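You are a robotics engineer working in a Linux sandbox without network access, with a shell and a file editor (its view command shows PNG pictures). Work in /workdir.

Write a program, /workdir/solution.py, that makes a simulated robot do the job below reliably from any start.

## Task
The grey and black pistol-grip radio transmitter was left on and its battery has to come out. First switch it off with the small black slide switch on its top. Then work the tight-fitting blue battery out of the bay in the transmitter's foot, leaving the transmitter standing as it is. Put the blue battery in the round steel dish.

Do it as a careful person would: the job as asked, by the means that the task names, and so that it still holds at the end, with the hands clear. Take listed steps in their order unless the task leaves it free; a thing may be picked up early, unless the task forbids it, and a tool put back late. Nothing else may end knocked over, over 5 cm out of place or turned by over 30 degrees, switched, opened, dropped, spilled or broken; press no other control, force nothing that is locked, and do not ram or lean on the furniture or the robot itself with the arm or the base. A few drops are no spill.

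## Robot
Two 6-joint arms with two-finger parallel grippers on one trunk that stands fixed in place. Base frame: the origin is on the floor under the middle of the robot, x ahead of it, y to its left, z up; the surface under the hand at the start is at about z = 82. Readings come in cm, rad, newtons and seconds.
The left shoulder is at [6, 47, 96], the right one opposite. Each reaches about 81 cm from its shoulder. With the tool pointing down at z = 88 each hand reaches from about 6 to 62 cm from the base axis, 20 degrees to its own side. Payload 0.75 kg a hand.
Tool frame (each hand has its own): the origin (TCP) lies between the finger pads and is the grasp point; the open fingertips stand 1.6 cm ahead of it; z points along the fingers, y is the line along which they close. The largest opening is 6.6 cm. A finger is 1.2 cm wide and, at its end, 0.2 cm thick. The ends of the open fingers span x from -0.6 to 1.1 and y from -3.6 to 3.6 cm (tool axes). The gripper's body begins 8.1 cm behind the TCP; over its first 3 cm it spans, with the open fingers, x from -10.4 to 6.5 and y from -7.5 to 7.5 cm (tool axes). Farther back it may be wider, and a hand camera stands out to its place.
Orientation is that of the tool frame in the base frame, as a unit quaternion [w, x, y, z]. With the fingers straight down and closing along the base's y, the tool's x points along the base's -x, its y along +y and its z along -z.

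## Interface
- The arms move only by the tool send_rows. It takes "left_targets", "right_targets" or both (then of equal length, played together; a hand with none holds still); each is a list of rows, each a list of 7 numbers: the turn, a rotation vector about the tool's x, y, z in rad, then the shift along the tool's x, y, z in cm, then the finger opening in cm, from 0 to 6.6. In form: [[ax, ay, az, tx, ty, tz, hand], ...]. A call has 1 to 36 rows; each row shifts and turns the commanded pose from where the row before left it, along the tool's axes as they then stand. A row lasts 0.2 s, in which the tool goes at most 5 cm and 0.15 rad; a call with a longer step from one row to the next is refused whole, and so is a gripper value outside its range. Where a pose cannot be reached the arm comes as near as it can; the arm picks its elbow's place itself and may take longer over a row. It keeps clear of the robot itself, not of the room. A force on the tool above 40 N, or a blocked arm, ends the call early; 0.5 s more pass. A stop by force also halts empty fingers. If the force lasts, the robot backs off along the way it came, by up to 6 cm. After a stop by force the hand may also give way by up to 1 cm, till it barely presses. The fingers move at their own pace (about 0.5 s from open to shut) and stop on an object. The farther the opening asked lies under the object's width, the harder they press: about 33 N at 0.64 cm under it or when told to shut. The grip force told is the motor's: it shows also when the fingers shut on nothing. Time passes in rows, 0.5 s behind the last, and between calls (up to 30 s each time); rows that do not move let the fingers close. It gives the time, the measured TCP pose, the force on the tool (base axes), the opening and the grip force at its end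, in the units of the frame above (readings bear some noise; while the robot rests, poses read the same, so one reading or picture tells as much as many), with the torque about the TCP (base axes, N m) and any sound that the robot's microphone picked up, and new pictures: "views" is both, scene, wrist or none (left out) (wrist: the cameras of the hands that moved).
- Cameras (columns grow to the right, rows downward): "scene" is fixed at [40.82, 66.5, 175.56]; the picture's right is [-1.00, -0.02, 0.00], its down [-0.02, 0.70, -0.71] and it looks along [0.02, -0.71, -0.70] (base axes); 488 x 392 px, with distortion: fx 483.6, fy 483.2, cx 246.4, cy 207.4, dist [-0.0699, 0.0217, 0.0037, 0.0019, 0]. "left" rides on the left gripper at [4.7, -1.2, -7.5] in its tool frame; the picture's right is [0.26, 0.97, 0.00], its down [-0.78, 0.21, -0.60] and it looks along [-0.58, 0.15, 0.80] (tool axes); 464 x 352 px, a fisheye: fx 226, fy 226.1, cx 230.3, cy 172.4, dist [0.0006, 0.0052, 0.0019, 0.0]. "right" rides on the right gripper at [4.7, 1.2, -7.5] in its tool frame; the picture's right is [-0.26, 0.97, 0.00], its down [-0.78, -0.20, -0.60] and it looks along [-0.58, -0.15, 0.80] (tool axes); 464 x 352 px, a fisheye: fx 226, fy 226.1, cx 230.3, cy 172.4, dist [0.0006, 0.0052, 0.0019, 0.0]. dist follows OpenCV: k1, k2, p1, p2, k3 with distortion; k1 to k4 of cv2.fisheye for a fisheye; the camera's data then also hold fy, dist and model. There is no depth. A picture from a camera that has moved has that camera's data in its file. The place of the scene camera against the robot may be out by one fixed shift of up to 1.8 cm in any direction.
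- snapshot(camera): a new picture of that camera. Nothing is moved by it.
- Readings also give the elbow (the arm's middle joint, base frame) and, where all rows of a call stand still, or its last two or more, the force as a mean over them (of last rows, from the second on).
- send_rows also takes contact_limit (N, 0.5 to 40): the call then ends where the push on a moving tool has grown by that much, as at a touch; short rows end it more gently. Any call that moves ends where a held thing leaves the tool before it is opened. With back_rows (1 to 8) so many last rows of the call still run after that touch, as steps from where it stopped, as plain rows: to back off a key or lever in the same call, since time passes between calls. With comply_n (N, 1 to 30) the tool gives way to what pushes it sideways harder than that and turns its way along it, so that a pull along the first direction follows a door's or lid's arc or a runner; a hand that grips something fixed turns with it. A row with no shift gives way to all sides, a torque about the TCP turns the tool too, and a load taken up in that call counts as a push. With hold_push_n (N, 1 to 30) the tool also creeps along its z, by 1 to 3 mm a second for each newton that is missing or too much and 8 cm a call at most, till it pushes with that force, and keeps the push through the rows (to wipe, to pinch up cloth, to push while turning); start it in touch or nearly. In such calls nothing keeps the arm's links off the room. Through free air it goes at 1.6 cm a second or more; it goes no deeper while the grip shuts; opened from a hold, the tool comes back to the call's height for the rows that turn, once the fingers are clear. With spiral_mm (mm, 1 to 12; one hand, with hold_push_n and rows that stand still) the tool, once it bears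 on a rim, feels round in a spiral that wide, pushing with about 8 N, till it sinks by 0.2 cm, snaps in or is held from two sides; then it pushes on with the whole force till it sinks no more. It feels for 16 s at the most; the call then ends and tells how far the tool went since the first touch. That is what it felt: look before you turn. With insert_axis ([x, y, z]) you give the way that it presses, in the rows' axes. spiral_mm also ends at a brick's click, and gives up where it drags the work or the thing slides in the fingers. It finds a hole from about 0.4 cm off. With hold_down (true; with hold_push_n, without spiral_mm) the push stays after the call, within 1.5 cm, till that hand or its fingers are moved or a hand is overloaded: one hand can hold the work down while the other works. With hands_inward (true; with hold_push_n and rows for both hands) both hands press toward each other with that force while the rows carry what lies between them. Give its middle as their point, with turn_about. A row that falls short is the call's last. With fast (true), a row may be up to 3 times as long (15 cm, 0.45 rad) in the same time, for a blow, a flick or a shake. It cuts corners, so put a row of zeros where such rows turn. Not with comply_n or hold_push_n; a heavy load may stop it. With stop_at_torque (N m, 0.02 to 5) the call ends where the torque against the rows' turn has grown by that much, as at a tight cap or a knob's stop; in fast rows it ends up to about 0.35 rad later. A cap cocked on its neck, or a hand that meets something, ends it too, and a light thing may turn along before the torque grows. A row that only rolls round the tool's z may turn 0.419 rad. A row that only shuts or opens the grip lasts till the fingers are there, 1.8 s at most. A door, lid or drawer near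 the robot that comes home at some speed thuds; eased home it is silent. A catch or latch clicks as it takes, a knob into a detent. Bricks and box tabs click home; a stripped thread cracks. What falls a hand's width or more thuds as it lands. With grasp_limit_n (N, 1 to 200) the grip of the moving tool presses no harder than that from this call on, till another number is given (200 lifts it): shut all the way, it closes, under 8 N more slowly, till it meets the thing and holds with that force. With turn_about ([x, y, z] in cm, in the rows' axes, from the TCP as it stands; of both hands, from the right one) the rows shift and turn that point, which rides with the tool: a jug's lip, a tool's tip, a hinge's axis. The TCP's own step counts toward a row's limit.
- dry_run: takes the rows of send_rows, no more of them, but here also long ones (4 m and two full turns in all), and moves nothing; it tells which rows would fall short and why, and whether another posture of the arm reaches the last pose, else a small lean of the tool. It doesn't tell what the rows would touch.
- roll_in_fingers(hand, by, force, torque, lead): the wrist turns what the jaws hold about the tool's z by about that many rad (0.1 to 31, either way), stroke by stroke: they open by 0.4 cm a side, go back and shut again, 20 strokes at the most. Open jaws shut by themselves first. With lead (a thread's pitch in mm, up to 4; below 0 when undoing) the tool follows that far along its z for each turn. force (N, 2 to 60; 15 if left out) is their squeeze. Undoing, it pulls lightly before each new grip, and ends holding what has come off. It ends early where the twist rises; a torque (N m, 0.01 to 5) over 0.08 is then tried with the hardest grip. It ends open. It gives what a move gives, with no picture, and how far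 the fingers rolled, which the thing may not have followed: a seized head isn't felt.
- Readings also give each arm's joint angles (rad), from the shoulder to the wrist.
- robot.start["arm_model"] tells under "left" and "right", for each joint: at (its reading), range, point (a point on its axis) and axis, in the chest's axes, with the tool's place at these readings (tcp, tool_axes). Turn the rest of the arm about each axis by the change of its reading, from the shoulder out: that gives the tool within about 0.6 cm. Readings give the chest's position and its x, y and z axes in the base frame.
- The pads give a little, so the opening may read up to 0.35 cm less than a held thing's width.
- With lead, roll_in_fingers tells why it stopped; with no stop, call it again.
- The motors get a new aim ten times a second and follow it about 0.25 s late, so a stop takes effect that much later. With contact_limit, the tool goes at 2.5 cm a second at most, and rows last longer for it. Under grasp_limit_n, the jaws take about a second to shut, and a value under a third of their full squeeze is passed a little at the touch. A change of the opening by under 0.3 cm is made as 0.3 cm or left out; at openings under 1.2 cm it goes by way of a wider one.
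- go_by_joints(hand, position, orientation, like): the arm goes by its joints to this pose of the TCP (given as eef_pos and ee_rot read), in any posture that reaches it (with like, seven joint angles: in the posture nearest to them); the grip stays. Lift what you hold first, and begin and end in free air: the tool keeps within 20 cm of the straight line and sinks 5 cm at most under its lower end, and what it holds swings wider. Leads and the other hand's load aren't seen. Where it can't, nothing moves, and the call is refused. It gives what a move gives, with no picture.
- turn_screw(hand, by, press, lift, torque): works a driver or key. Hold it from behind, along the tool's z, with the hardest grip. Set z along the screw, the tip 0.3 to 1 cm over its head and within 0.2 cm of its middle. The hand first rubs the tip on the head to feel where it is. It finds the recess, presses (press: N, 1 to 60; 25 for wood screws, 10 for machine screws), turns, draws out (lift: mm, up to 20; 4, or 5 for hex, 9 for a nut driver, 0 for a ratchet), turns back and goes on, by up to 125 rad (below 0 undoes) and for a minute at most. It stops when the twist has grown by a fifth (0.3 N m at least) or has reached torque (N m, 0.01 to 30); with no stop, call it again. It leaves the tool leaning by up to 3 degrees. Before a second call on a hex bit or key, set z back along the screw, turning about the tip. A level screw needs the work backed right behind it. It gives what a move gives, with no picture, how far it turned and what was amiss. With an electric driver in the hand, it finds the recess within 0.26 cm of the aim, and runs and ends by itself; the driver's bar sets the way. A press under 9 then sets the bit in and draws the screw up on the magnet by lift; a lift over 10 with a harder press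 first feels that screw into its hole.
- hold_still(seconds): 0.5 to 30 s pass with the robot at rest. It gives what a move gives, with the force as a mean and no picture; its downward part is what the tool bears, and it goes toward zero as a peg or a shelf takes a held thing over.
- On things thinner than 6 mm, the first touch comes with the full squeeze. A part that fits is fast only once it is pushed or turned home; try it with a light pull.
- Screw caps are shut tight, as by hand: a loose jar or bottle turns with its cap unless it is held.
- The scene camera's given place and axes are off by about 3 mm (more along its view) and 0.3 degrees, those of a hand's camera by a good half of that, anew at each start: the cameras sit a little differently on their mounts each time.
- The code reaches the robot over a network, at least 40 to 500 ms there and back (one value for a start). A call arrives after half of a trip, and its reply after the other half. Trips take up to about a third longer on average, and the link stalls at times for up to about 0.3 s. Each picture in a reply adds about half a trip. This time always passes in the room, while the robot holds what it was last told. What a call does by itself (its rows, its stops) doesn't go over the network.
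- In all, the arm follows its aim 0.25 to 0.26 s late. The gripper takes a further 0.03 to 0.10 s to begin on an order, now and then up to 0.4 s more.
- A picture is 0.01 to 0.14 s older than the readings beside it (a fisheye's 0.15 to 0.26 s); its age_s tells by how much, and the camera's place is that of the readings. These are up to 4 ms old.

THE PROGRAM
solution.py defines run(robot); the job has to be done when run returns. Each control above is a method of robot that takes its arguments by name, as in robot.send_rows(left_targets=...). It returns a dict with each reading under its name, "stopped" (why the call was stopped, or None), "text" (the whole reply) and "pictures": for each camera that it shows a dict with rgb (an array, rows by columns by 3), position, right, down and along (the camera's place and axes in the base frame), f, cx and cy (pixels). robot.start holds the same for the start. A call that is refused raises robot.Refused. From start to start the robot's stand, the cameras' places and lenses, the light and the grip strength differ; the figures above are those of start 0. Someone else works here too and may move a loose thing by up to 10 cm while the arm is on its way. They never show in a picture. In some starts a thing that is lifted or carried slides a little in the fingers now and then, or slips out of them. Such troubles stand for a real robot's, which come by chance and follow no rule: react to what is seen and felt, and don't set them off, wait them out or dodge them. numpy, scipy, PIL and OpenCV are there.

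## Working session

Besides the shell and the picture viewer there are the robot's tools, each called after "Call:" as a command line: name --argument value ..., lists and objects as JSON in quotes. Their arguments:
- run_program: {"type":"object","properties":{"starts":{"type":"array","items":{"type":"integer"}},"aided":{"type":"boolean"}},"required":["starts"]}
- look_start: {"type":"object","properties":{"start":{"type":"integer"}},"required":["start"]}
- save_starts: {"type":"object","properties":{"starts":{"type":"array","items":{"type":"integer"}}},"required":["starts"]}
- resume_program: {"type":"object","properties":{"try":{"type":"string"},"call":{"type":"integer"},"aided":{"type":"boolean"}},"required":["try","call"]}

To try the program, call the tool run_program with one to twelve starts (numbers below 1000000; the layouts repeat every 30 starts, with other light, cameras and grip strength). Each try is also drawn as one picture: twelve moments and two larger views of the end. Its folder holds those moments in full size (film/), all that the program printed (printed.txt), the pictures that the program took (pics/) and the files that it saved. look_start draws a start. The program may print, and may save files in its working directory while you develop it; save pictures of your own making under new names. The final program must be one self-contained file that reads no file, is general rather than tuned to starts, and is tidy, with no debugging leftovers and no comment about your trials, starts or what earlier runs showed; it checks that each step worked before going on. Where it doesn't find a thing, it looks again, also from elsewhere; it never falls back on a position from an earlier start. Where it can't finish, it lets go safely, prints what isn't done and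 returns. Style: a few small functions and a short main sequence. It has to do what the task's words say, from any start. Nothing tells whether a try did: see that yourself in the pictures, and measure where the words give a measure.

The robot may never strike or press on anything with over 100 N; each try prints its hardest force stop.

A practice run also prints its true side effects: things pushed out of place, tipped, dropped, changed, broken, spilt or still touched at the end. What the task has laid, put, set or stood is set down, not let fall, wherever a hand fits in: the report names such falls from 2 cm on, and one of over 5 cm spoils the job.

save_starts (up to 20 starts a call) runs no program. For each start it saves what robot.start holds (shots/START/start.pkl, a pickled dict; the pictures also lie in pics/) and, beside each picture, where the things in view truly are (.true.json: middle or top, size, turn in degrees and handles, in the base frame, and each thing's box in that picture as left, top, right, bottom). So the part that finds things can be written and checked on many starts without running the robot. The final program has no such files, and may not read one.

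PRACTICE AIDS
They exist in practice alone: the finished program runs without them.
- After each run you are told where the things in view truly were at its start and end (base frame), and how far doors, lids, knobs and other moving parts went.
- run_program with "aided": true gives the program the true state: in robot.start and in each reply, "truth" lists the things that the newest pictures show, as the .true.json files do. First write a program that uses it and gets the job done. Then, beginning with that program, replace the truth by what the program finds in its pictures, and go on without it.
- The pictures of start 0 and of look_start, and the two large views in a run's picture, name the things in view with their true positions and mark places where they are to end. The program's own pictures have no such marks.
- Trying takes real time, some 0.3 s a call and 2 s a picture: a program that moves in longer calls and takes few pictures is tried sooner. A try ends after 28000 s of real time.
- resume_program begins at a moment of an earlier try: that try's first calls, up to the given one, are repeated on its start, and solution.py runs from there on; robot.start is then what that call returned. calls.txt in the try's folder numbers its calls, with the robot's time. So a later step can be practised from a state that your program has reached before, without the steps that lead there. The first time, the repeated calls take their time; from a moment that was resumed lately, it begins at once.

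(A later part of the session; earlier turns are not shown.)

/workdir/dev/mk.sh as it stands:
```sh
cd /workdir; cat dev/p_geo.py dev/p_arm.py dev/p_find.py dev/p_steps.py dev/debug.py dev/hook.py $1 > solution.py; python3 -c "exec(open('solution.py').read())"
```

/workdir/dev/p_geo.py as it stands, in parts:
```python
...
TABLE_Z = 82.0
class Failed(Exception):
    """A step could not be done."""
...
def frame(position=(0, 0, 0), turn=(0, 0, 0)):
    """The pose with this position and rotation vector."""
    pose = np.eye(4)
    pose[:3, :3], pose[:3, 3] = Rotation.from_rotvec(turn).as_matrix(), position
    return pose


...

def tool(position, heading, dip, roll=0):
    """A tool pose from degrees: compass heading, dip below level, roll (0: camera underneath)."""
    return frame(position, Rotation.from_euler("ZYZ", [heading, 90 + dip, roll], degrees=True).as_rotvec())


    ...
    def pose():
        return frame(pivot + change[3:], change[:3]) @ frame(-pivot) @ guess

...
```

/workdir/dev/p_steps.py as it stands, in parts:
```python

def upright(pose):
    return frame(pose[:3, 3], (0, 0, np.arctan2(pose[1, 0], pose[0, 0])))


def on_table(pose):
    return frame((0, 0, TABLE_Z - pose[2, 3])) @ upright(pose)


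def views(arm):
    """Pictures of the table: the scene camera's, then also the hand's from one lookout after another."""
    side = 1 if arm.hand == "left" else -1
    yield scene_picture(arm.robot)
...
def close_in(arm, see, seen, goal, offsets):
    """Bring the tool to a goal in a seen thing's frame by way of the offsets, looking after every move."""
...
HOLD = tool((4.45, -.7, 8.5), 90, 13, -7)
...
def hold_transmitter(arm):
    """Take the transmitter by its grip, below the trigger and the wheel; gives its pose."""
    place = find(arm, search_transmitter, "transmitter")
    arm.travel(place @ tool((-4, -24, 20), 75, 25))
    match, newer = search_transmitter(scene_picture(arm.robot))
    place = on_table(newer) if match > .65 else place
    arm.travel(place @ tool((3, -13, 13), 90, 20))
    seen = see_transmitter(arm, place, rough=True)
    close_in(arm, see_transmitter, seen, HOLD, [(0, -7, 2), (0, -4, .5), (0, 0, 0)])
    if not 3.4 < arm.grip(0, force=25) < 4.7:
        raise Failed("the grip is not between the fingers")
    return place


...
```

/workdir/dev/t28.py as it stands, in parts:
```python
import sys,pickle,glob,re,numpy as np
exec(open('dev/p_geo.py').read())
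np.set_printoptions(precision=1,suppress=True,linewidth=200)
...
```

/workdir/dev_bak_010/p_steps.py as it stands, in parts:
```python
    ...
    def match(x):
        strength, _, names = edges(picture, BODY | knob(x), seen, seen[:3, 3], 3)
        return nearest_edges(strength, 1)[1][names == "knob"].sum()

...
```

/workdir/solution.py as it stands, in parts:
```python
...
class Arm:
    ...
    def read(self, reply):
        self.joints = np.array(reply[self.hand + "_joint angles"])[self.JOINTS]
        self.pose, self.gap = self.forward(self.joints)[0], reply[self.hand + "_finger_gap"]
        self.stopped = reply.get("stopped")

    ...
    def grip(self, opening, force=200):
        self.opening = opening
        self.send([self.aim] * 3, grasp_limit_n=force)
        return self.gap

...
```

```bash
cd /workdir; python3 - <<'E'
p='dev/p_steps.py'; s=open(p).read()
s=s.replace('''    close_in(arm, see_transmitter, seen, HOLD, [(0, -7, 2), (0, -4, .5), (0, 0, 0)])
    if not 3.4 < arm.grip(0, force=25) < 4.7:
        raise Failed("the grip is not between the fingers")
    return place
''','''    seen = close_in(arm, see_transmitter, seen, HOLD, [(0, -7, 2), (0, -4, .5), (0, 0, 0)])
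    if not 3.4 < arm.grip(0, force=25) < 4.7:
        raise Failed("the grip is not between the fingers")
    was_moved = norm((seen - place)[:3, 3]) > 5
    return on_table(seen) if was_moved else place
''')
s=s.replace('''

def upright(pose):
    return frame(pose[:3, 3], (0, 0, np.arctan2(pose[1, 0], pose[0, 0])))


def on_table(pose):
    return frame((0, 0, TABLE_Z - pose[2, 3])) @ upright(pose)


def views(arm):''','''

# ---------------------------------------------------------------- looking

def views(arm):''')
open(p,'w').write(s)
p='dev/p_geo.py'; s=open(p).read()
s=s.replace('''def tool(position, heading''','''def upright(pose):
    return frame(pose[:3, 3], (0, 0, np.arctan2(pose[1, 0], pose[0, 0])))


def on_table(pose):
    return frame((0, 0, TABLE_Z - pose[2, 3])) @ upright(pose)


def tool(position, heading''')
open(p,'w').write(s)
E
cat > dev/final.py <<'E'
import re
s=''.join(open('/workdir/dev/p_%s.py'%n).read() for n in ('geo','arm','find','steps'))
s=''.join(l for l in s.splitlines(True) if not re.match(r'\s*(note|say|truth|hook)\(',l))
open('/workdir/solution.py','w').write(s)
exec(s,{})
for i,l in enumerate(s.splitlines()):
    if len(l)>120: print('long',i+1,len(l),l)
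print(len(s.splitlines()),'lines')
E
python3 dev/final.py; python3 -m pyflakes solution.py 2>&1 | head; sed -n '/- looking$/,$p' solution.py
```

```text
long 363 121             after = self.solve(self.pose @ frame(way[:3, 3] * share, turn_of(way) * share), joints, free, turn_weight)[0]
858 lines
python3.13: No module named pyflakes
# ---------------------------------------------------------------- looking

def views(arm):
    """Pictures of the table: the scene camera's, then also the hand's from one lookout after another."""
    side = 1 if arm.hand == "left" else -1
    yield scene_picture(arm.robot)
    for x, y, z, heading in ((28, 25, 116, -25), (28, 8, 116, 0), (32, 35, 114, -35)):
        arm.travel(tool((x, side * y, z), side * heading, 68))
        yield scene_picture(arm.robot)
        yield arm.look()


def find(arm, search, name):
    for picture in views(arm):
        match, pose = search(picture)
        if match > .58:
            return on_table(pose)
    raise Failed(f"the {name} is not to be seen")


def aimed_at_blue(picture, guess, middle):
    """The guess, swung about the camera so that the battery's middle lies on each blue patch near it."""
    eye = picture["pose"][:3, 3]
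    expected = unit(apply(guess, middle) - eye)
    return [frame(eye, np.cross(expected, direction)) @ frame(-eye) @ guess
            for direction, _ in blue_spots(picture) if direction @ expected > .95][:4]


def see_transmitter(arm, guess, model=TRANSMITTER, rough=False):
    """Where the hand's camera sees the transmitter, which is expected near guess."""
    picture = arm.look()
    found = [fit(picture, model, guess, [.07] * 3 + [1.2] * 3 if rough else [.025] * 3 + [.4] * 3, arm.pose[:3, 3])]
    if "battery" in model and (rough or found[0][0] < .5):
        for aimed in aimed_at_blue(picture, guess, (0, 0, BAY_HEIGHT)):
            pivot = apply(aimed, (0, 0, BAY_HEIGHT))
            for roll in (0, -.1, .1):
                rolled = frame(pivot, roll * unit(pivot - picture["pose"][:3, 3])) @ frame(-pivot) @ aimed
                found.append(fit(picture, model, rolled, [.06] * 3 + [.8] * 3, pivot))
    match, pose = best(found)
    if match < (.55 if rough else .42) or norm((pose - guess)[:3, 3]) > (8 if rough else 2.5):
        raise Failed("the transmitter is not where it was expected")
    return pose


def see_battery(arm, guess, rough=False):
    """Where the hand's camera sees the loose battery, which is expected near guess."""
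    picture = arm.look()
    turns, spread = ((0, -.5, .5), 1) if rough else ((0,), .5)
    match, pose = best(fit(picture, model, upright(start) @ frame(turn=(0, 0, turn)), [.04, .04, .15] + [spread] * 3)
                       for model in LYING + LEANING for turn in turns
                       for start in [guess, *aimed_at_blue(picture, guess, np.mean(model["battery"], 0))])
    if match < .35 or norm((pose - guess)[:3, 3]) > (5 if rough else 2):
        raise Failed("the battery is not where it was expected")
    return pose


def see_dish(arm, guess):
    """Where the hand's camera sees the dish; the hand rises and draws back if it does not show."""
    for up, back in ((2.5, 1), (1, 5), (3, 2), (0, 0)):
        match, pose = search_dish(arm.look(), guess, 13)
        if match > .5:
            return pose
        arm.move(frame((0, 0, up)) @ arm.pose @ frame((0, 0, -back)))
    raise Failed("the dish is not to be seen")


# ---------------------------------------------------------------- moves

def close_in(arm, see, seen, goal, offsets):
    """Bring the tool to a goal in a seen thing's frame by way of the offsets, looking after every move."""
    for offset in offsets:
        target, allowed = frame(offset) @ goal, max(.35, .2 * norm(offset))
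        for _ in range(4):
            arm.reach(seen @ target, within=allowed / 2.5)
            seen = see(arm, seen)
            miss = norm(((inv(seen) @ arm.pose)[:3, 3] - target[:3, 3]) * [1, 1, 2])
            if miss < allowed:
                break
        if miss > 2.5 * allowed:
            raise Failed("the hand does not get there")
    return seen


def draw_back(arm, goal, pace=1.0):
    """Draw the hand back to a goal; at long reach the joints' friction alone may stop that on the way."""
    for _ in range(4):
        arm.move(goal, pace=pace, may_stop=True)
        if not arm.stopped:
            return
    raise Failed("the hand is held fast")


def let_go(arm):
    """Set down what the fingers carry, open them and draw the hand back."""
    if arm.is_holding():
        arm.move(frame((0, 0, -.5)) @ arm.pose, may_stop=True)
        arm.move(frame((0, 0, -14)) @ arm.pose, pace=.4, contact_limit=12, may_stop=True)
    arm.grip(np.clip(arm.gap + 2.4, 4.4, 6.6))
    draw_back(arm, arm.pose @ frame((0, 0, -9)), pace=1.5)
    arm.grip(6.6)


def go_home(arm):
    if arm.opening == 0:
        let_go(arm)
    if arm.pose[2, 3] < TABLE_Z + 20:
        arm.move(frame((0, 0, 10)) @ arm.pose @ frame((0, 0, -5)), pace=2)
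    arm.travel(arm.home)


def retry(step, arm, *arguments):
    """Do a step; if it goes wrong, draw the hand back and begin it anew."""
    for _ in range(7):
        try:
            return step(arm, *arguments)
        except Failed as trouble:
            print(f"{step.__name__}: {trouble}")
            let_go(arm)
    raise Failed(f"{step.__name__} failed again and again")


# ---------------------------------------------------------------- the steps

# Tool poses in the transmitter's frame.
HOLD = tool((4.45, -.7, 8.5), 90, 13, -7)
PINCH = tool((-1.05, 1.19, 19.66), -90, 25, 202)
FRONT_CLEAR = tool((-16, 14, 22), 0, 30)
CARRY_HEIGHT = 6.6


def hold_transmitter(arm):
    """Take the transmitter by its grip, below the trigger and the wheel; gives its pose."""
    place = find(arm, search_transmitter, "transmitter")
    arm.travel(place @ tool((-4, -24, 20), 75, 25))
    match, newer = search_transmitter(scene_picture(arm.robot))
    place = on_table(newer) if match > .65 else place
    arm.travel(place @ tool((3, -13, 13), 90, 20))
    seen = see_transmitter(arm, place, rough=True)
    seen = close_in(arm, see_transmitter, seen, HOLD, [(0, -7, 2), (0, -4, .5), (0, 0, 0)])
    if not 3.4 < arm.grip(0, force=25) < 4.7:
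        raise Failed("the grip is not between the fingers")
    was_moved = norm((seen - place)[:3, 3]) > 5
    return on_table(seen) if was_moved else place


def switch_off(arm, place):
    """Pinch the knob toward the head's front face, which puts no net force on the transmitter."""
    arm.travel(place @ tool((-6, 22, 24), -65, 25))
    arm.travel(place @ tool((-2, 12, 26), -85, 25, 195))
    seen = see_transmitter(arm, place, rough=True)
    seen = close_in(arm, see_transmitter, seen, PINCH, [(0, 5, 4), (0, 1, 2.2), (0, 0, .8), (0, 0, 0)])
    arm.grip(0, force=12)
    arm.grip(6.6)
    arm.reach(seen @ frame((0, 1, 2.5)) @ PINCH, within=.5)
    seen = see_transmitter(arm, seen)
    if knob_position(arm.picture, seen) > -.35:
        raise Failed("the switch is not off")
    arm.move(seen @ frame((0, 8, 6)) @ PINCH, pace=2)
    arm.travel(place @ tool((-6, 16, 26), -70, 25, 180))


def bay_grasp(arm, seen):
    """The grasp above the bay's walls, turned just so far that the shoulder is off its limit and the elbow bent."""
    for skew in range(0, -11, -2):
        grasp = tool((-.7, 0, 4.65), skew, 25)
        _, shoulder, elbow = arm.solve(seen @ grasp, arm.joints)[0][:3]
        if shoulder < arm.limits[1, 1] - .1 and elbow > .8:
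            break
    return grasp


def ease_up(arm, seen, height):
    """Lift the gripped battery in small steps till the tool is this high over the table; gives the transmitter's pose.

    At long reach the joints' friction can read as the force that stops a call. Each step
    therefore stretches the elbow a little, so that its friction offsets the shoulder's.
    """
    outward = unit((arm.pose[:3, 3] - arm.points[0]) * [1, 1, 0])
    for _ in range(12):
        if not arm.is_holding():
            raise Failed("the battery is not between the fingers")
        arm.move(frame(.6 * seen[:3, 2] + .1 * outward) @ arm.pose, pace=.3, may_stop=True)
        seen = see_transmitter(arm, seen, BODY)
        if (inv(seen) @ arm.pose)[2, 3] > height:
            return seen
    raise Failed("the battery does not come out")


def pull_battery(arm, seen):
    """Grip the battery, ease it up out of the bay and draw it out under the trigger; gives the transmitter's pose."""
    grasp = bay_grasp(arm, seen)
    arm.grip(4.4)
    seen = close_in(arm, see_transmitter, seen, grasp, [(-7, 0, 3), (-3, 0, 1.5), (0, 0, .6), (0, 0, 0)])
    arm.grip(0)
    seen = ease_up(arm, seen, grasp[2, 3] + 1.2)
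    draw_back(arm, seen @ frame((-3.5, 0, 1.9)) @ grasp)
    arm.reach(seen @ tool((-8, 0, CARRY_HEIGHT), 0, 30), within=.5)
    seen = see_transmitter(arm, seen, BODY)
    arm.reach(seen @ tool((-8, 7, CARRY_HEIGHT), 0, 30), within=.6)
    return seen


def drag_clear(arm, seen, spot):
    """Draw a battery that leans on the front of the foot away from it, and lay it on the table."""
    grasp = tool((-5.3, apply(inv(seen), spot)[1], 3.9), 0, 30)
    seen = close_in(arm, see_transmitter, seen, grasp, [(-3, 0, 2), (0, 0, 0)])
    arm.grip(0, force=12)
    arm.move(seen @ frame((-4, 0, .3)) @ grasp)
    let_go(arm)


def find_fallen(arm, place):
    """The poses of the dish and of a battery that has slipped; no battery if that is in the dish."""
    for picture in views(arm):
        match, dish = search_dish(picture)
        if match > .58 and battery_is_in(picture, dish):
            return dish, None
        if match > .58:
            match, battery = search_battery(picture, place @ frame((-4, 8, 0)))
            if match > .35:
                return on_table(dish), on_table(battery)
    raise Failed("the battery is not to be seen")


def clearance(pose, opening, obstacles):
    """About how far the hand at this pose keeps from convex obstacles."""
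    sections = [*np.linspace(FINGER_ENDS[:2], FINGER_ENDS[2:], 5).reshape(-1, 3), *FINGER_BULK[2:]]
    points = apply(pose, np.vstack([*fingers(opening, sections).values(), HAND_BULK]))
    hulls = [ConvexHull(solid).equations for solid in obstacles]
    return min((points @ faces[:, :3].T + faces[:, 3]).max(1).min() for faces in hulls)


def loose_grasp(arm, battery, obstacles):
    """A grasp and opening for a loose battery: well in reach, clear of the obstacles and with the battery in sight."""
    options, corners = [], apply(battery, LYING[0]["battery"])
    for skew, opening, cost in ((0, 4.4, 0), (-25, 6.2, .4), (25, 6.2, .4), (90, 6.6, 1)):
        for heading, dip in itertools.product((skew, skew + 180), (39, 50, 65, 80)):
            grasp = tool((0, 0, 2.2), heading, dip)
            room, eye = clearance(battery @ grasp, opening, obstacles), (battery @ grasp @ arm.mount)[:3, 3]
            hidden = np.any([is_hidden(solid - eye, corners - eye) for solid in obstacles], axis=0).mean()
            if room > -.3:
                options.append((cost + abs(dip - 46) / 100 - min(room, 2) + 4 * hidden, grasp, opening))
    for _, grasp, opening in sorted(options, key=lambda option: option[0]):
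        joints, miss = arm.posture(battery @ grasp)
        if miss < .1 and joints[4] > .35 and abs(joints[:, None] - arm.limits).min() > .07:
            return grasp, opening
    raise Failed("the battery is out of reach")


def go_before_battery(arm, battery, obstacles):
    """Open the fingers before a loose battery; gives its pose as the hand sees it, and the grasp."""
    for _ in range(3):
        grasp, opening = loose_grasp(arm, battery, obstacles)
        for back, up in ((12, 12), (9, 3)):
            arm.travel(battery @ frame((0, 0, up)) @ grasp @ frame((0, 0, -back)))
        seen = see_battery(arm, battery, rough=True)
        turn = turn_of(inv(battery) @ seen)[2]
        if abs(turn) < .22:
            break
        battery = battery @ frame(turn=(0, 0, turn))
    arm.grip(opening)
    return seen, grasp


def pick_up(arm, place, dish, battery):
    """Take the battery from the table and bring it before the dish."""
    bowl = [(x, y, z) for radius, z in ((4.6, 0), (5.8, 2.5)) for x, y in circle(0, 0, radius)]
    seen, grasp = go_before_battery(arm, battery, [apply(dish, bowl)] + [apply(place, part) for part in BODY.values()])
    back, up = -grasp[:3, 2], np.array([0, 0, 1])
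    close_in(arm, see_battery, seen, grasp, [5 * back + 2 * up, 2 * back + up, .7 * up, 0 * up])
    arm.grip(0)
    if not arm.is_holding():
        raise Failed("the battery is not between the fingers")
    arm.move(frame(3 * up) @ arm.pose)
    arm.move(frame(4 * up) @ arm.pose @ frame((0, 0, -2)))
    arm.move(over_dish(arm, dish, 8, 10, 55))
    arm.move(over_dish(arm, dish, 8, 7.5, 30))


def over_dish(arm, dish, back, height, dip):
    """A tool pose short of the dish's middle, headed so that the wrist stays bent."""
    x, y, _ = dish[:3, 3] - arm.points[0]
    heading = np.arctan2(y, x) + np.radians(33) - np.arctan2(dish[1, 0], dish[0, 0])
    return dish @ frame(turn=(0, 0, heading)) @ tool((-back, 0, height), 0, dip)


def carry_to_dish(arm, dish, back, dip):
    """Carry the battery low over the table in short stretches, looking at the dish after each; gives its pose."""
    for _ in range(8):
        if not arm.is_holding():
            raise Failed("the battery has slipped out")
        goal = over_dish(arm, dish, back, CARRY_HEIGHT + droop(arm), dip)
        way = (goal - arm.pose)[:3, 3] * [1, 1, 0]
        arm.reach(frame(-way * max(0, 1 - 6 / norm(way))) @ goal, within=.4)
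        before, dish = dish, see_dish(arm, dish)
        if norm(way) < 6 and norm((dish - before)[:3, 3]) < 1:
            return dish
    raise Failed("the hand does not get to the dish")


def put_in_dish(arm, dish):
    """Set the battery down with a light grip, so that it settles flat; steeply if it has turned in the fingers."""
    dish = carry_to_dish(arm, see_dish(arm, dish), 4.5, 30)
    dish = carry_to_dish(arm, dish, 1.5, 39)
    dip = 80 if droop(arm) > .6 else 39
    arm.reach(over_dish(arm, dish, .3, 5.4 + droop(arm), dip), within=.4)
    arm.grip(0, force=10)
    arm.move(over_dish(arm, dish, .3, 2.7, dip), pace=.4)
    arm.grip(min(arm.gap + 1.8, 6.6))
    arm.move(over_dish(arm, dish, 1.7, 7, dip))
    arm.move(over_dish(arm, dish, 5, 10, 39))
    arm.grip(6.6)
    dish = see_dish(arm, dish)
    if not battery_is_in(arm.picture, dish):
        raise Failed("the battery does not lie in the dish")


def move_battery(arm, place):
    """Take the battery from its bay, or from where it has fallen, and lay it in the dish."""
    arm.travel(place @ FRONT_CLEAR)
    dish = find(arm, search_dish, "dish")
    arm.travel(place @ tool((-12, 0, 11), 0, 28))
    seen = see_transmitter(arm, place, rough=True)
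    if battery_places(arm.picture, seen, BAY_HEIGHT, 3.5):
        put_in_dish(arm, pull_battery(arm, seen) @ inv(place) @ dish)
        return
    for spot in battery_places(arm.picture, seen @ frame((-6, 0, 0)), BAY_HEIGHT, 2.8)[:1]:
        drag_clear(arm, seen, spot)
    arm.travel(place @ FRONT_CLEAR)
    dish, battery = find_fallen(arm, place)
    if battery is not None:
        pick_up(arm, place, dish, battery)
        put_in_dish(arm, dish)


def run(robot):
    left, right = Arm(robot, "left"), Arm(robot, "right")
    undone = "the transmitter is not switched off and the battery is still in it"
    try:
        place = retry(hold_transmitter, right)
        retry(switch_off, left, place)
        undone = "the battery is not in the dish"
        retry(move_battery, left, place)
    except Failed as trouble:
        print(f"Not done: {undone} ({trouble}).")
    for arm in (left, right):
        try:
            go_home(arm)
        except Failed as trouble:
            print(f"The {arm.hand} hand is not back in its place: {trouble}.")
```

```bash
cd /workdir && python3 dev/final.py && wc -l solution.py && grep -n "after = self.solve" dev/p_arm.py
```

```text
long 363 121             after = self.solve(self.pose @ frame(way[:3, 3] * share, turn_of(way) * share), joints, free, turn_weight)[0]
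858 lines
858 solution.py
100:            after = self.solve(self.pose @ frame(way[:3, 3] * share, turn_of(way) * share), joints, free, turn_weight)[0]
```

```bash
cd /workdir && sed -n 1,330p solution.py
```

```text
"""Switch the radio transmitter off, take its battery out and lay it in the steel dish.

Lengths are in cm and poses are 4 x 4 matrices. Things are found by fitting the outline
of a simple model to the edges in a picture. Each hand is steered by its own camera,
because the arms' readings are centimetres and degrees off.
"""
import itertools

import cv2
import numpy as np
from numpy.linalg import inv, norm
from scipy.spatial import ConvexHull
from scipy.spatial.transform import Rotation

TABLE_Z = 82.0


class Failed(Exception):
    """A step could not be done."""


# ---------------------------------------------------------------- geometry

def unit(v):
    return v / norm(v, axis=-1, keepdims=True)


def frame(position=(0, 0, 0), turn=(0, 0, 0)):
    """The pose with this position and rotation vector."""
    pose = np.eye(4)
    pose[:3, :3], pose[:3, 3] = Rotation.from_rotvec(turn).as_matrix(), position
    return pose


def turn_of(pose):
    return Rotation.from_matrix(pose[:3, :3]).as_rotvec()


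def apply(pose, points):
    return np.asarray(points) @ pose[:3, :3].T + pose[:3, 3]


def upright(pose):
    return frame(pose[:3, 3], (0, 0, np.arctan2(pose[1, 0], pose[0, 0])))


def on_table(pose):
    return frame((0, 0, TABLE_Z - pose[2, 3])) @ upright(pose)


def tool(position, heading, dip, roll=0):
    """A tool pose from degrees: compass heading, dip below level, roll (0: camera underneath)."""
    return frame(position, Rotation.from_euler("ZYZ", [heading, 90 + dip, roll], degrees=True).as_rotvec())


def project(picture, points):
    """Pixels of points that are given in the camera's own axes."""
    x, y, z = np.moveaxis(points, -1, 0)
    k = picture["dist"]
    if picture["model"] == "fisheye":
        side = np.hypot(x, y) + 1e-9
        angle = np.arctan2(side, z)
        scale = angle * np.polyval([*k[::-1], 1], angle ** 2) / side
        u, v = x * scale, y * scale
    else:
        x, y = x / z, y / z
        r2 = x * x + y * y
        scale = np.polyval([k[4], k[1], k[0], 1], r2)
        u = x * scale + 2 * k[2] * x * y + k[3] * (r2 + 2 * x * x)
        v = y * scale + 2 * k[3] * x * y + k[2] * (r2 + 2 * y * y)
    return np.stack([picture["f"] * u + picture["cx"], picture["fy"] * v + picture["cy"]], -1)


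def sight(picture, pixel):
    """The direction, in the base frame, in which a pixel looks."""
    direction = np.array([0.0, 0.0, 1.0])
    for _ in range(30):
        miss = (pixel - project(picture, direction)) / picture["f"]
        direction = unit(direction + 0.7 * np.append(miss, 0))
    return picture["pose"][:3, :3] @ direction


def camera_pose(picture):
    pose = frame(picture["position"])
    axes = np.c_[picture["right"], picture["down"], picture["along"]]
    pose[:3, :3] = Rotation.from_matrix(axes).as_matrix()
    return pose


# ---------------------------------------------------------------- models, as convex parts

def slab(x0, x1, y, z, corner=0.01):
    """A level rectangle with round corners, symmetric in y."""
    arc = np.linspace(0, np.pi / 2, 4 if corner < 3 else 10)
    return [(x + sx * corner * (np.cos(a) - 1), sy * (y + corner * (np.sin(a) - 1)), z)
            for x, sx in ((x0, -1), (x1, 1)) for sy in (-1, 1) for a in arc]


def prism(profile, y0, y1):
    return [(x, y, z) for x, z in profile for y in (y0, y1)]


def circle(a, b, radius, count=20):
    return [(a + radius * np.cos(t), b + radius * np.sin(t)) for t in np.arange(count) * 2 * np.pi / count]


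def fingers(gap, sections):
    """The two fingers from cross-sections (x, thickness, z) in the tool frame."""
    return {f"finger{side}": [(x, side * (gap / 2 + y), z) for x, thick, z in sections for y in (0, thick)]
            for side in (1, -1)}


FINGER_ENDS = [(-.07, .11, 1.6), (.91, .11, 1.6), (-.75, 2.0, -2), (1.7, 1.43, -2)]
FINGER_BULK = [(-.3, .4, 1.8), (1.1, .4, 1.8), (-1.2, 3.2, -3), (2.1, 3.2, -3), (-1.8, 4.2, -6.5), (2.8, 4.2, -6.5)]
HAND_BULK = [(x, y, z) for x in (-10.4, -8, -5, -2, .5, 3, 6.5) for y in (-7.5, -5, -2.5, 0, 2.5, 5, 7.5)
             for z in (-9.6 if x < -6 else -8.1, -12, -15) if abs(y) < 3 or -3 < x < 4]

WORKPLACE = frame((45, 0, TABLE_Z))

# The transmitter's frame: on the table under the battery's middle, x toward the grip, z up.
BODY = {
    "foot": slab(-3.22, 9.09, 4.18, 0, 1) + slab(-2.92, 8.79, 3.88, 2.15, 1) + slab(-2.59, 8.46, 3.55, 2.6, .67),
    "bay": slab(-3, 3, 1.45, 2.6) + slab(-3, 3, 1.45, 2.9),
    "grip": [(x, side * y, z) for x0, x1, z in ((3.09, 7.26, 2.6), (1.95, 5.86, 12.68)) for side in (1, -1)
             for x, y in ((x0, 1.07), (x0 + .74, 1.59), (x1 - .74, 1.59), (x1, 1.07))],
    "head": prism([(-3.53, 13.57), (-2.15, 12.68), (7.83, 12.68), (9.3, 14.02), (8.95, 18.88), (8.65, 19.18),
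                   (-2.55, 19.18), (-2.85, 18.88)], -2.17, 2.17)
    + prism([(-3.26, 13.68), (-2.04, 12.95), (7.72, 12.95), (9.03, 14.13), (8.68, 18.91), (-2.58, 18.91)], -2.44, 2.44),
    "wheel": prism(circle(5.88, 16.02, 2.45), -5.15, -3.45),
    "aerial": [(x, y, z) for z, r in ((19.18, .43), (26.2, .31)) for x, y in circle(7.33, .81, r, 10)],
    "plate": slab(-1.46, 1.51, .77, 19.18) + slab(-1.46, 1.51, .77, 19.24),
    "display": prism([(x, z) for x in (-2.48, 2.23) for z in (15.67, 18.04)], -2.49, -2.44),
    "trigger": prism([(-.82, 12.68), (-.26, 12.68), (-.82, 10.69), (-.26, 10.69)], -.64, .64),
    "trigger end": prism([(-1.3, 9.08), (-.74, 9.08), (-.82, 10.69), (-.26, 10.69)], -.64, .64),
}
TRANSMITTER = BODY | {"battery": slab(-2.6, 2.6, 1.05, 2.9, .37) + slab(-2.6, 2.6, 1.05, 3.63, .37)
                      + slab(-2.49, 2.49, .94, 3.89, .26) + slab(-2.23, 2.23, .68, 4.0)}
CELL = [point for inset, z in ((0, .33), (.11, .59), (.37, .7)) for side in (1, -1)
        for point in slab(inset - 2.6, 2.6 - inset, 1.05 - inset, side * z, .38 - inset)]
LYING = [{"battery": apply(frame((0, 0, z), (roll, 0, 0)), CELL)} for z, roll in ((.7, 0), (1.05, np.pi / 2))]
LEANING = [{"battery": apply(frame((.5 * side, 0, 2), (0, -.66 * side, 0)), CELL)} for side in (1, -1)]
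BAY_HEIGHT = 3.4
DISH = {name: [(x, y, z + dz) for dz in (0, -.05) for x, y in circle(0, 0, radius, 40)]
        for name, radius, z in (("opening", 5.78, 2.5), ("floor", 4.4, .45))}


# ---------------------------------------------------------------- fitting a model to a picture

def is_hidden(solid, points):
    """Which points a convex solid hides from a camera at the origin."""
    faces = ConvexHull(solid).equations
    closing = points @ faces[:, :3].T
    with np.errstate(all="ignore"):
        cut = -faces[:, 3] / closing
    enter, leave = np.where(closing < 0, cut, 0).max(1), np.where(closing > 0, cut, 9).min(1)
    return (enter < leave) & (enter < 1 - 0.15 / norm(points, axis=1))


def in_view(picture, points):
    """Which points (camera axes) lie within the picture and not behind the robot's own fingers."""
    pixels = project(picture, points)
    seen = ((pixels > 4) & (pixels < np.array(picture["rgb"].shape[1::-1]) - 5)).all(1) & (points[:, 2] > 0)
    if picture["model"] == "fisheye":
        seen &= norm(pixels - [picture["cx"], picture["cy"]], axis=1) < 235
    for solid in picture["covers"]:
        seen &= ~is_hidden(solid, points)
    return seen


def outline(picture, model, pose):
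    """Visible points of the parts' outlines, 3 pixels apart, with outward normals and part names (camera axes).

    Parts hide each other; but where a model has an opening, its other parts are seen only through that.
    """
    solids = {name: apply(inv(picture["pose"]) @ pose, part) for name, part in model.items()}
    points, normals, names = [], [], []
    for name, solid in solids.items():
        ahead = unit(solid.mean(0))
        across = unit(np.cross(ahead, [.8, .5, .1]))
        flat = solid @ np.c_[across, np.cross(ahead, across)] / np.maximum(solid @ ahead, .01)[:, None]
        first = solid[ConvexHull(flat).vertices]
        second = np.roll(first, -1, 0)
        lengths = norm(unit(second) - unit(first), axis=1) * picture["f"]
        at = np.interp(np.arange(1.5, lengths.sum(), 3), np.r_[0, lengths.cumsum()], np.arange(len(first) + 1))
        edge, share = at.astype(int), (at % 1)[:, None]
        points += list(first[edge] * (1 - share) + second[edge] * share)
        normals += list(unit(np.cross(second[edge], first[edge])))
        names += [name] * len(at)
    points, normals, names = np.reshape(points, (-1, 3)), np.reshape(normals, (-1, 3)), np.array(names)
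    seen = in_view(picture, points)
    for name, solid in solids.items():
        seen &= (names == name) | (is_hidden(solid, points) == (name == "opening"))
    return points[seen], normals[seen], names[seen]


def edges(picture, model, pose, pivot, reach):
    """Edge strength across the outline, in half-pixel steps, and how a small move shifts the outline."""
    points, normals, names = outline(picture, model, pose)
    if len(points) < 10:
        return np.zeros((2, 4 * reach + 1)), np.zeros((2, 6)), np.array(["", ""])
    pixels = project(picture, points)
    along = unit(project(picture, points + .01 * np.cross(normals, unit(points))) - pixels)
    across = along[:, ::-1] * [1, -1]
    gain = ((project(picture, points + .01 * normals) - pixels) * across).sum(1, keepdims=True) / .01
    line = pixels[:, None] + np.arange(-reach - 1, reach + 1.1, .5)[:, None] * across[:, None]
    image = cv2.GaussianBlur(picture["rgb"].astype(np.float32), (0, 0), .6)
    colour = sum(cv2.remap(image, (line + step * along[:, None]).astype(np.float32), None, cv2.INTER_LINEAR,
                           borderMode=cv2.BORDER_REPLICATE) for step in (-2, 0, 2))
    level = cv2.GaussianBlur(colour, (0, 1), 10, borderType=cv2.BORDER_REPLICATE)[:, 2:-2].mean(2, keepdims=True)
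    change = (colour[:, 4:] - colour[:, :-4]) / (level + 60)
    blue_ends = .7 * np.maximum((change[..., 0] - change[..., 2]) * np.sign(gain), 0)
    strength = np.where((names == "battery")[:, None], blue_ends, norm(change, axis=2)) ** 2
    points, normals = apply(picture["pose"], points), normals @ picture["pose"][:3, :3].T
    return strength / (strength + .15 ** 2), np.c_[np.cross(points - pivot, normals), normals] * gain, names


def nearest_edges(strength, width):
    """For each outline point, the offset (pixels) and the weight of the best edge near it."""
    offsets = (np.arange(strength.shape[1]) - strength.shape[1] // 2)[1:-1] / 2
    before, here, after = strength[:, :-2], strength[:, 1:-1], strength[:, 2:]
    weight = ((here >= before) & (here > after)) * here * np.exp(-.5 * (offsets / width) ** 2)
    exact = offsets + np.clip(.25 * (before - after) / np.minimum(before - 2 * here + after, -1e-6), -.5, .5)
    peak = np.arange(len(weight)), weight.argmax(1)
    return exact[peak], weight[peak]


def part_matches(picture, model, pose):
    """For each part, how well (0 to 1) each point of its outline lies on an edge."""
    strength, _, names = edges(picture, model, pose, pose[:3, 3], 3)
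    weight = nearest_edges(strength, 1.1)[1]
    return {name: weight[names == name] for name in model}


def fit(picture, model, guess, spread, pivot=None):
    """Move a model from its guessed pose on to the picture's edges; gives the match (0 to 1) and the pose.

    spread is how far off the guess may be: three turns about the pivot and three shifts.
    """
    pivot = guess[:3, 3] if pivot is None else pivot
    spread, change, random = np.array(spread), np.zeros(6), np.random.default_rng(0)

    def pose():
        return frame(pivot + change[3:], change[:3]) @ frame(-pivot) @ guess

    for reach, share, blurs in ((40, 1, (5, 4, 3, 2.5, 2, 1.5, 1)), (20, .2, (3, 2, 1.5, 1))):
        strength, slope, names = edges(picture, model, pose(), pivot + change[3:], reach)
        weight = np.where(names == "battery", 3, 1)
        mean, scatter = np.zeros(6), np.diag(spread ** 2) * share
        for blur in blurs:
            soft = cv2.GaussianBlur(cv2.dilate(strength, np.ones((1, int(4 * blur) - 1))), (0, 1), blur)
            soft[:, [0, -1]] = soft.mean(1, keepdims=True)
            tries = random.multivariate_normal(mean, scatter, 2000)
            column = np.clip((tries @ slope.T + reach) * 2 + .5, 0, 4 * reach).astype(int)
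            score = soft[np.arange(len(soft)), column] @ weight / weight.sum()
            kept = tries[np.argsort(.002 * (((tries + change) / spread) ** 2).sum(1) - score)[:60]]
            mean, scatter = kept.mean(0), np.cov(kept.T) * 1.5
        change += mean
    for width in (3, 2, 1.5, 1.2, 1.2):
        strength, slope, _ = edges(picture, model, pose(), pivot + change[3:], 6)
        offset, weight = nearest_edges(strength, width)
        pull = slope.T * weight / 4
        change += np.linalg.solve(pull @ slope + np.diag(spread ** -2), pull @ offset - change / spread ** 2)
    return weight.mean(), pose()


# ---------------------------------------------------------------- an arm with its camera

class Arm:
    """One arm. It is steered in joint space, so that the joints' dry friction can be allowed for."""

    JOINTS = [0, 1, 3, 4, 5, 6]
    DEAD_BAND = np.radians([.2, 1.8, .5, .55, .35, .4])
    WRIST = np.array([1, 0, 0, 1, 1, 1])

    def __init__(self, robot, hand):
        self.robot, self.hand, self.opening, self.picture = robot, hand, 6.6, None
        start, model = robot.start, robot.start["arm_model"][hand]
        self.zero, self.limits, points, axes = (np.array(model[key])[self.JOINTS]
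                                                for key in ("at", "range", "point", "axis"))
        self.points, self.axes = points + start["chest position"], unit(axes)
        self.tool = frame(np.add(model["tcp"], start["chest position"]),
                          Rotation.from_matrix(np.transpose(model["tool_axes"])).as_rotvec())
        self.read(start)
        self.aim, self.side, self.home = self.joints, np.zeros(6), self.pose
        self.mount = self.measure_mount(start)

    def measure_mount(self, start):
        """The camera's pose on the tool, corrected by where it sees the fingertips."""
        picture = start["pictures"][self.hand]
        turn = Rotation.from_quat(np.roll(start[self.hand + "_ee_rot"], -1)).as_rotvec()
        mount = inv(frame(start[self.hand + "_eef_pos"], turn)) @ camera_pose(picture)
        stumps = fingers(6.2, [(x, 4, z) for x in (-1.5, 2.5) for z in (-1.7, -2.5)])
        picture = dict(picture, pose=mount, covers=[apply(inv(mount), part) for part in stumps.values()])
        match, found = fit(picture, fingers(6.6, FINGER_ENDS), frame(), [1e-4] * 3 + [.25] * 3)
        return inv(found) @ mount if match > .45 else mount

    def read(self, reply):
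        self.joints = np.array(reply[self.hand + "_joint angles"])[self.JOINTS]
        self.pose, self.gap = self.forward(self.joints)[0], reply[self.hand + "_finger_gap"]
        self.stopped = reply.get("stopped")

    def forward(self, joints):
        """The tool's pose at these joint angles, and how it shifts and turns with each of them."""
        links = [np.eye(4)]
        for point, axis, angle in zip(self.points, self.axes, joints - self.zero):
            links.append(links[-1] @ frame(point, axis * angle) @ frame(-point))
        pose = links[-1] @ self.tool
        axes = np.array([link[:3, :3] @ axis for link, axis in zip(links, self.axes)])
        points = np.array([apply(link, point) for link, point in zip(links, self.points)])
        return pose, np.c_[np.cross(axes, pose[:3, 3] - points), axes].T

    def solve(self, goal, joints, free=1, turn_weight=20):
        """The joint angles for a pose, sought from the given ones, and by how much they miss it."""
        weight = np.repeat([1, turn_weight], 3)
        low, high = np.minimum(self.limits[:, 0], joints), np.maximum(self.limits[:, 1], joints)
        for _ in range(60):
            pose, slope = self.forward(joints)
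            miss = np.r_[goal[:3, 3] - pose[:3, 3], turn_of(goal @ inv(pose))] * weight
            slope = slope * weight[:, None] * free
            step = np.linalg.solve(slope.T @ slope + .4 * np.eye(6), slope.T @ miss)
            if abs(step).max() < 1e-5:
                break
            joints = np.clip(joints + step * min(1, .3 / abs(step).max()), low, high)
        return joints, norm(miss)

    def posture(self, goal):
        """Like solve, but from anywhere: the nearest posture that has the wrist bent forward."""
        seeds = [np.r_[self.zero[:3], forearm, 1, roll] for forearm in (0, 1.5, -1.5) for roll in (0, 2, -2)]
        found = [self.solve(goal, seed) for seed in [self.joints] + seeds]
        return min(found, key=lambda f: 10 * f[1] + 10 * (f[0][4] < 0) + abs(f[0] - self.joints).sum())
```

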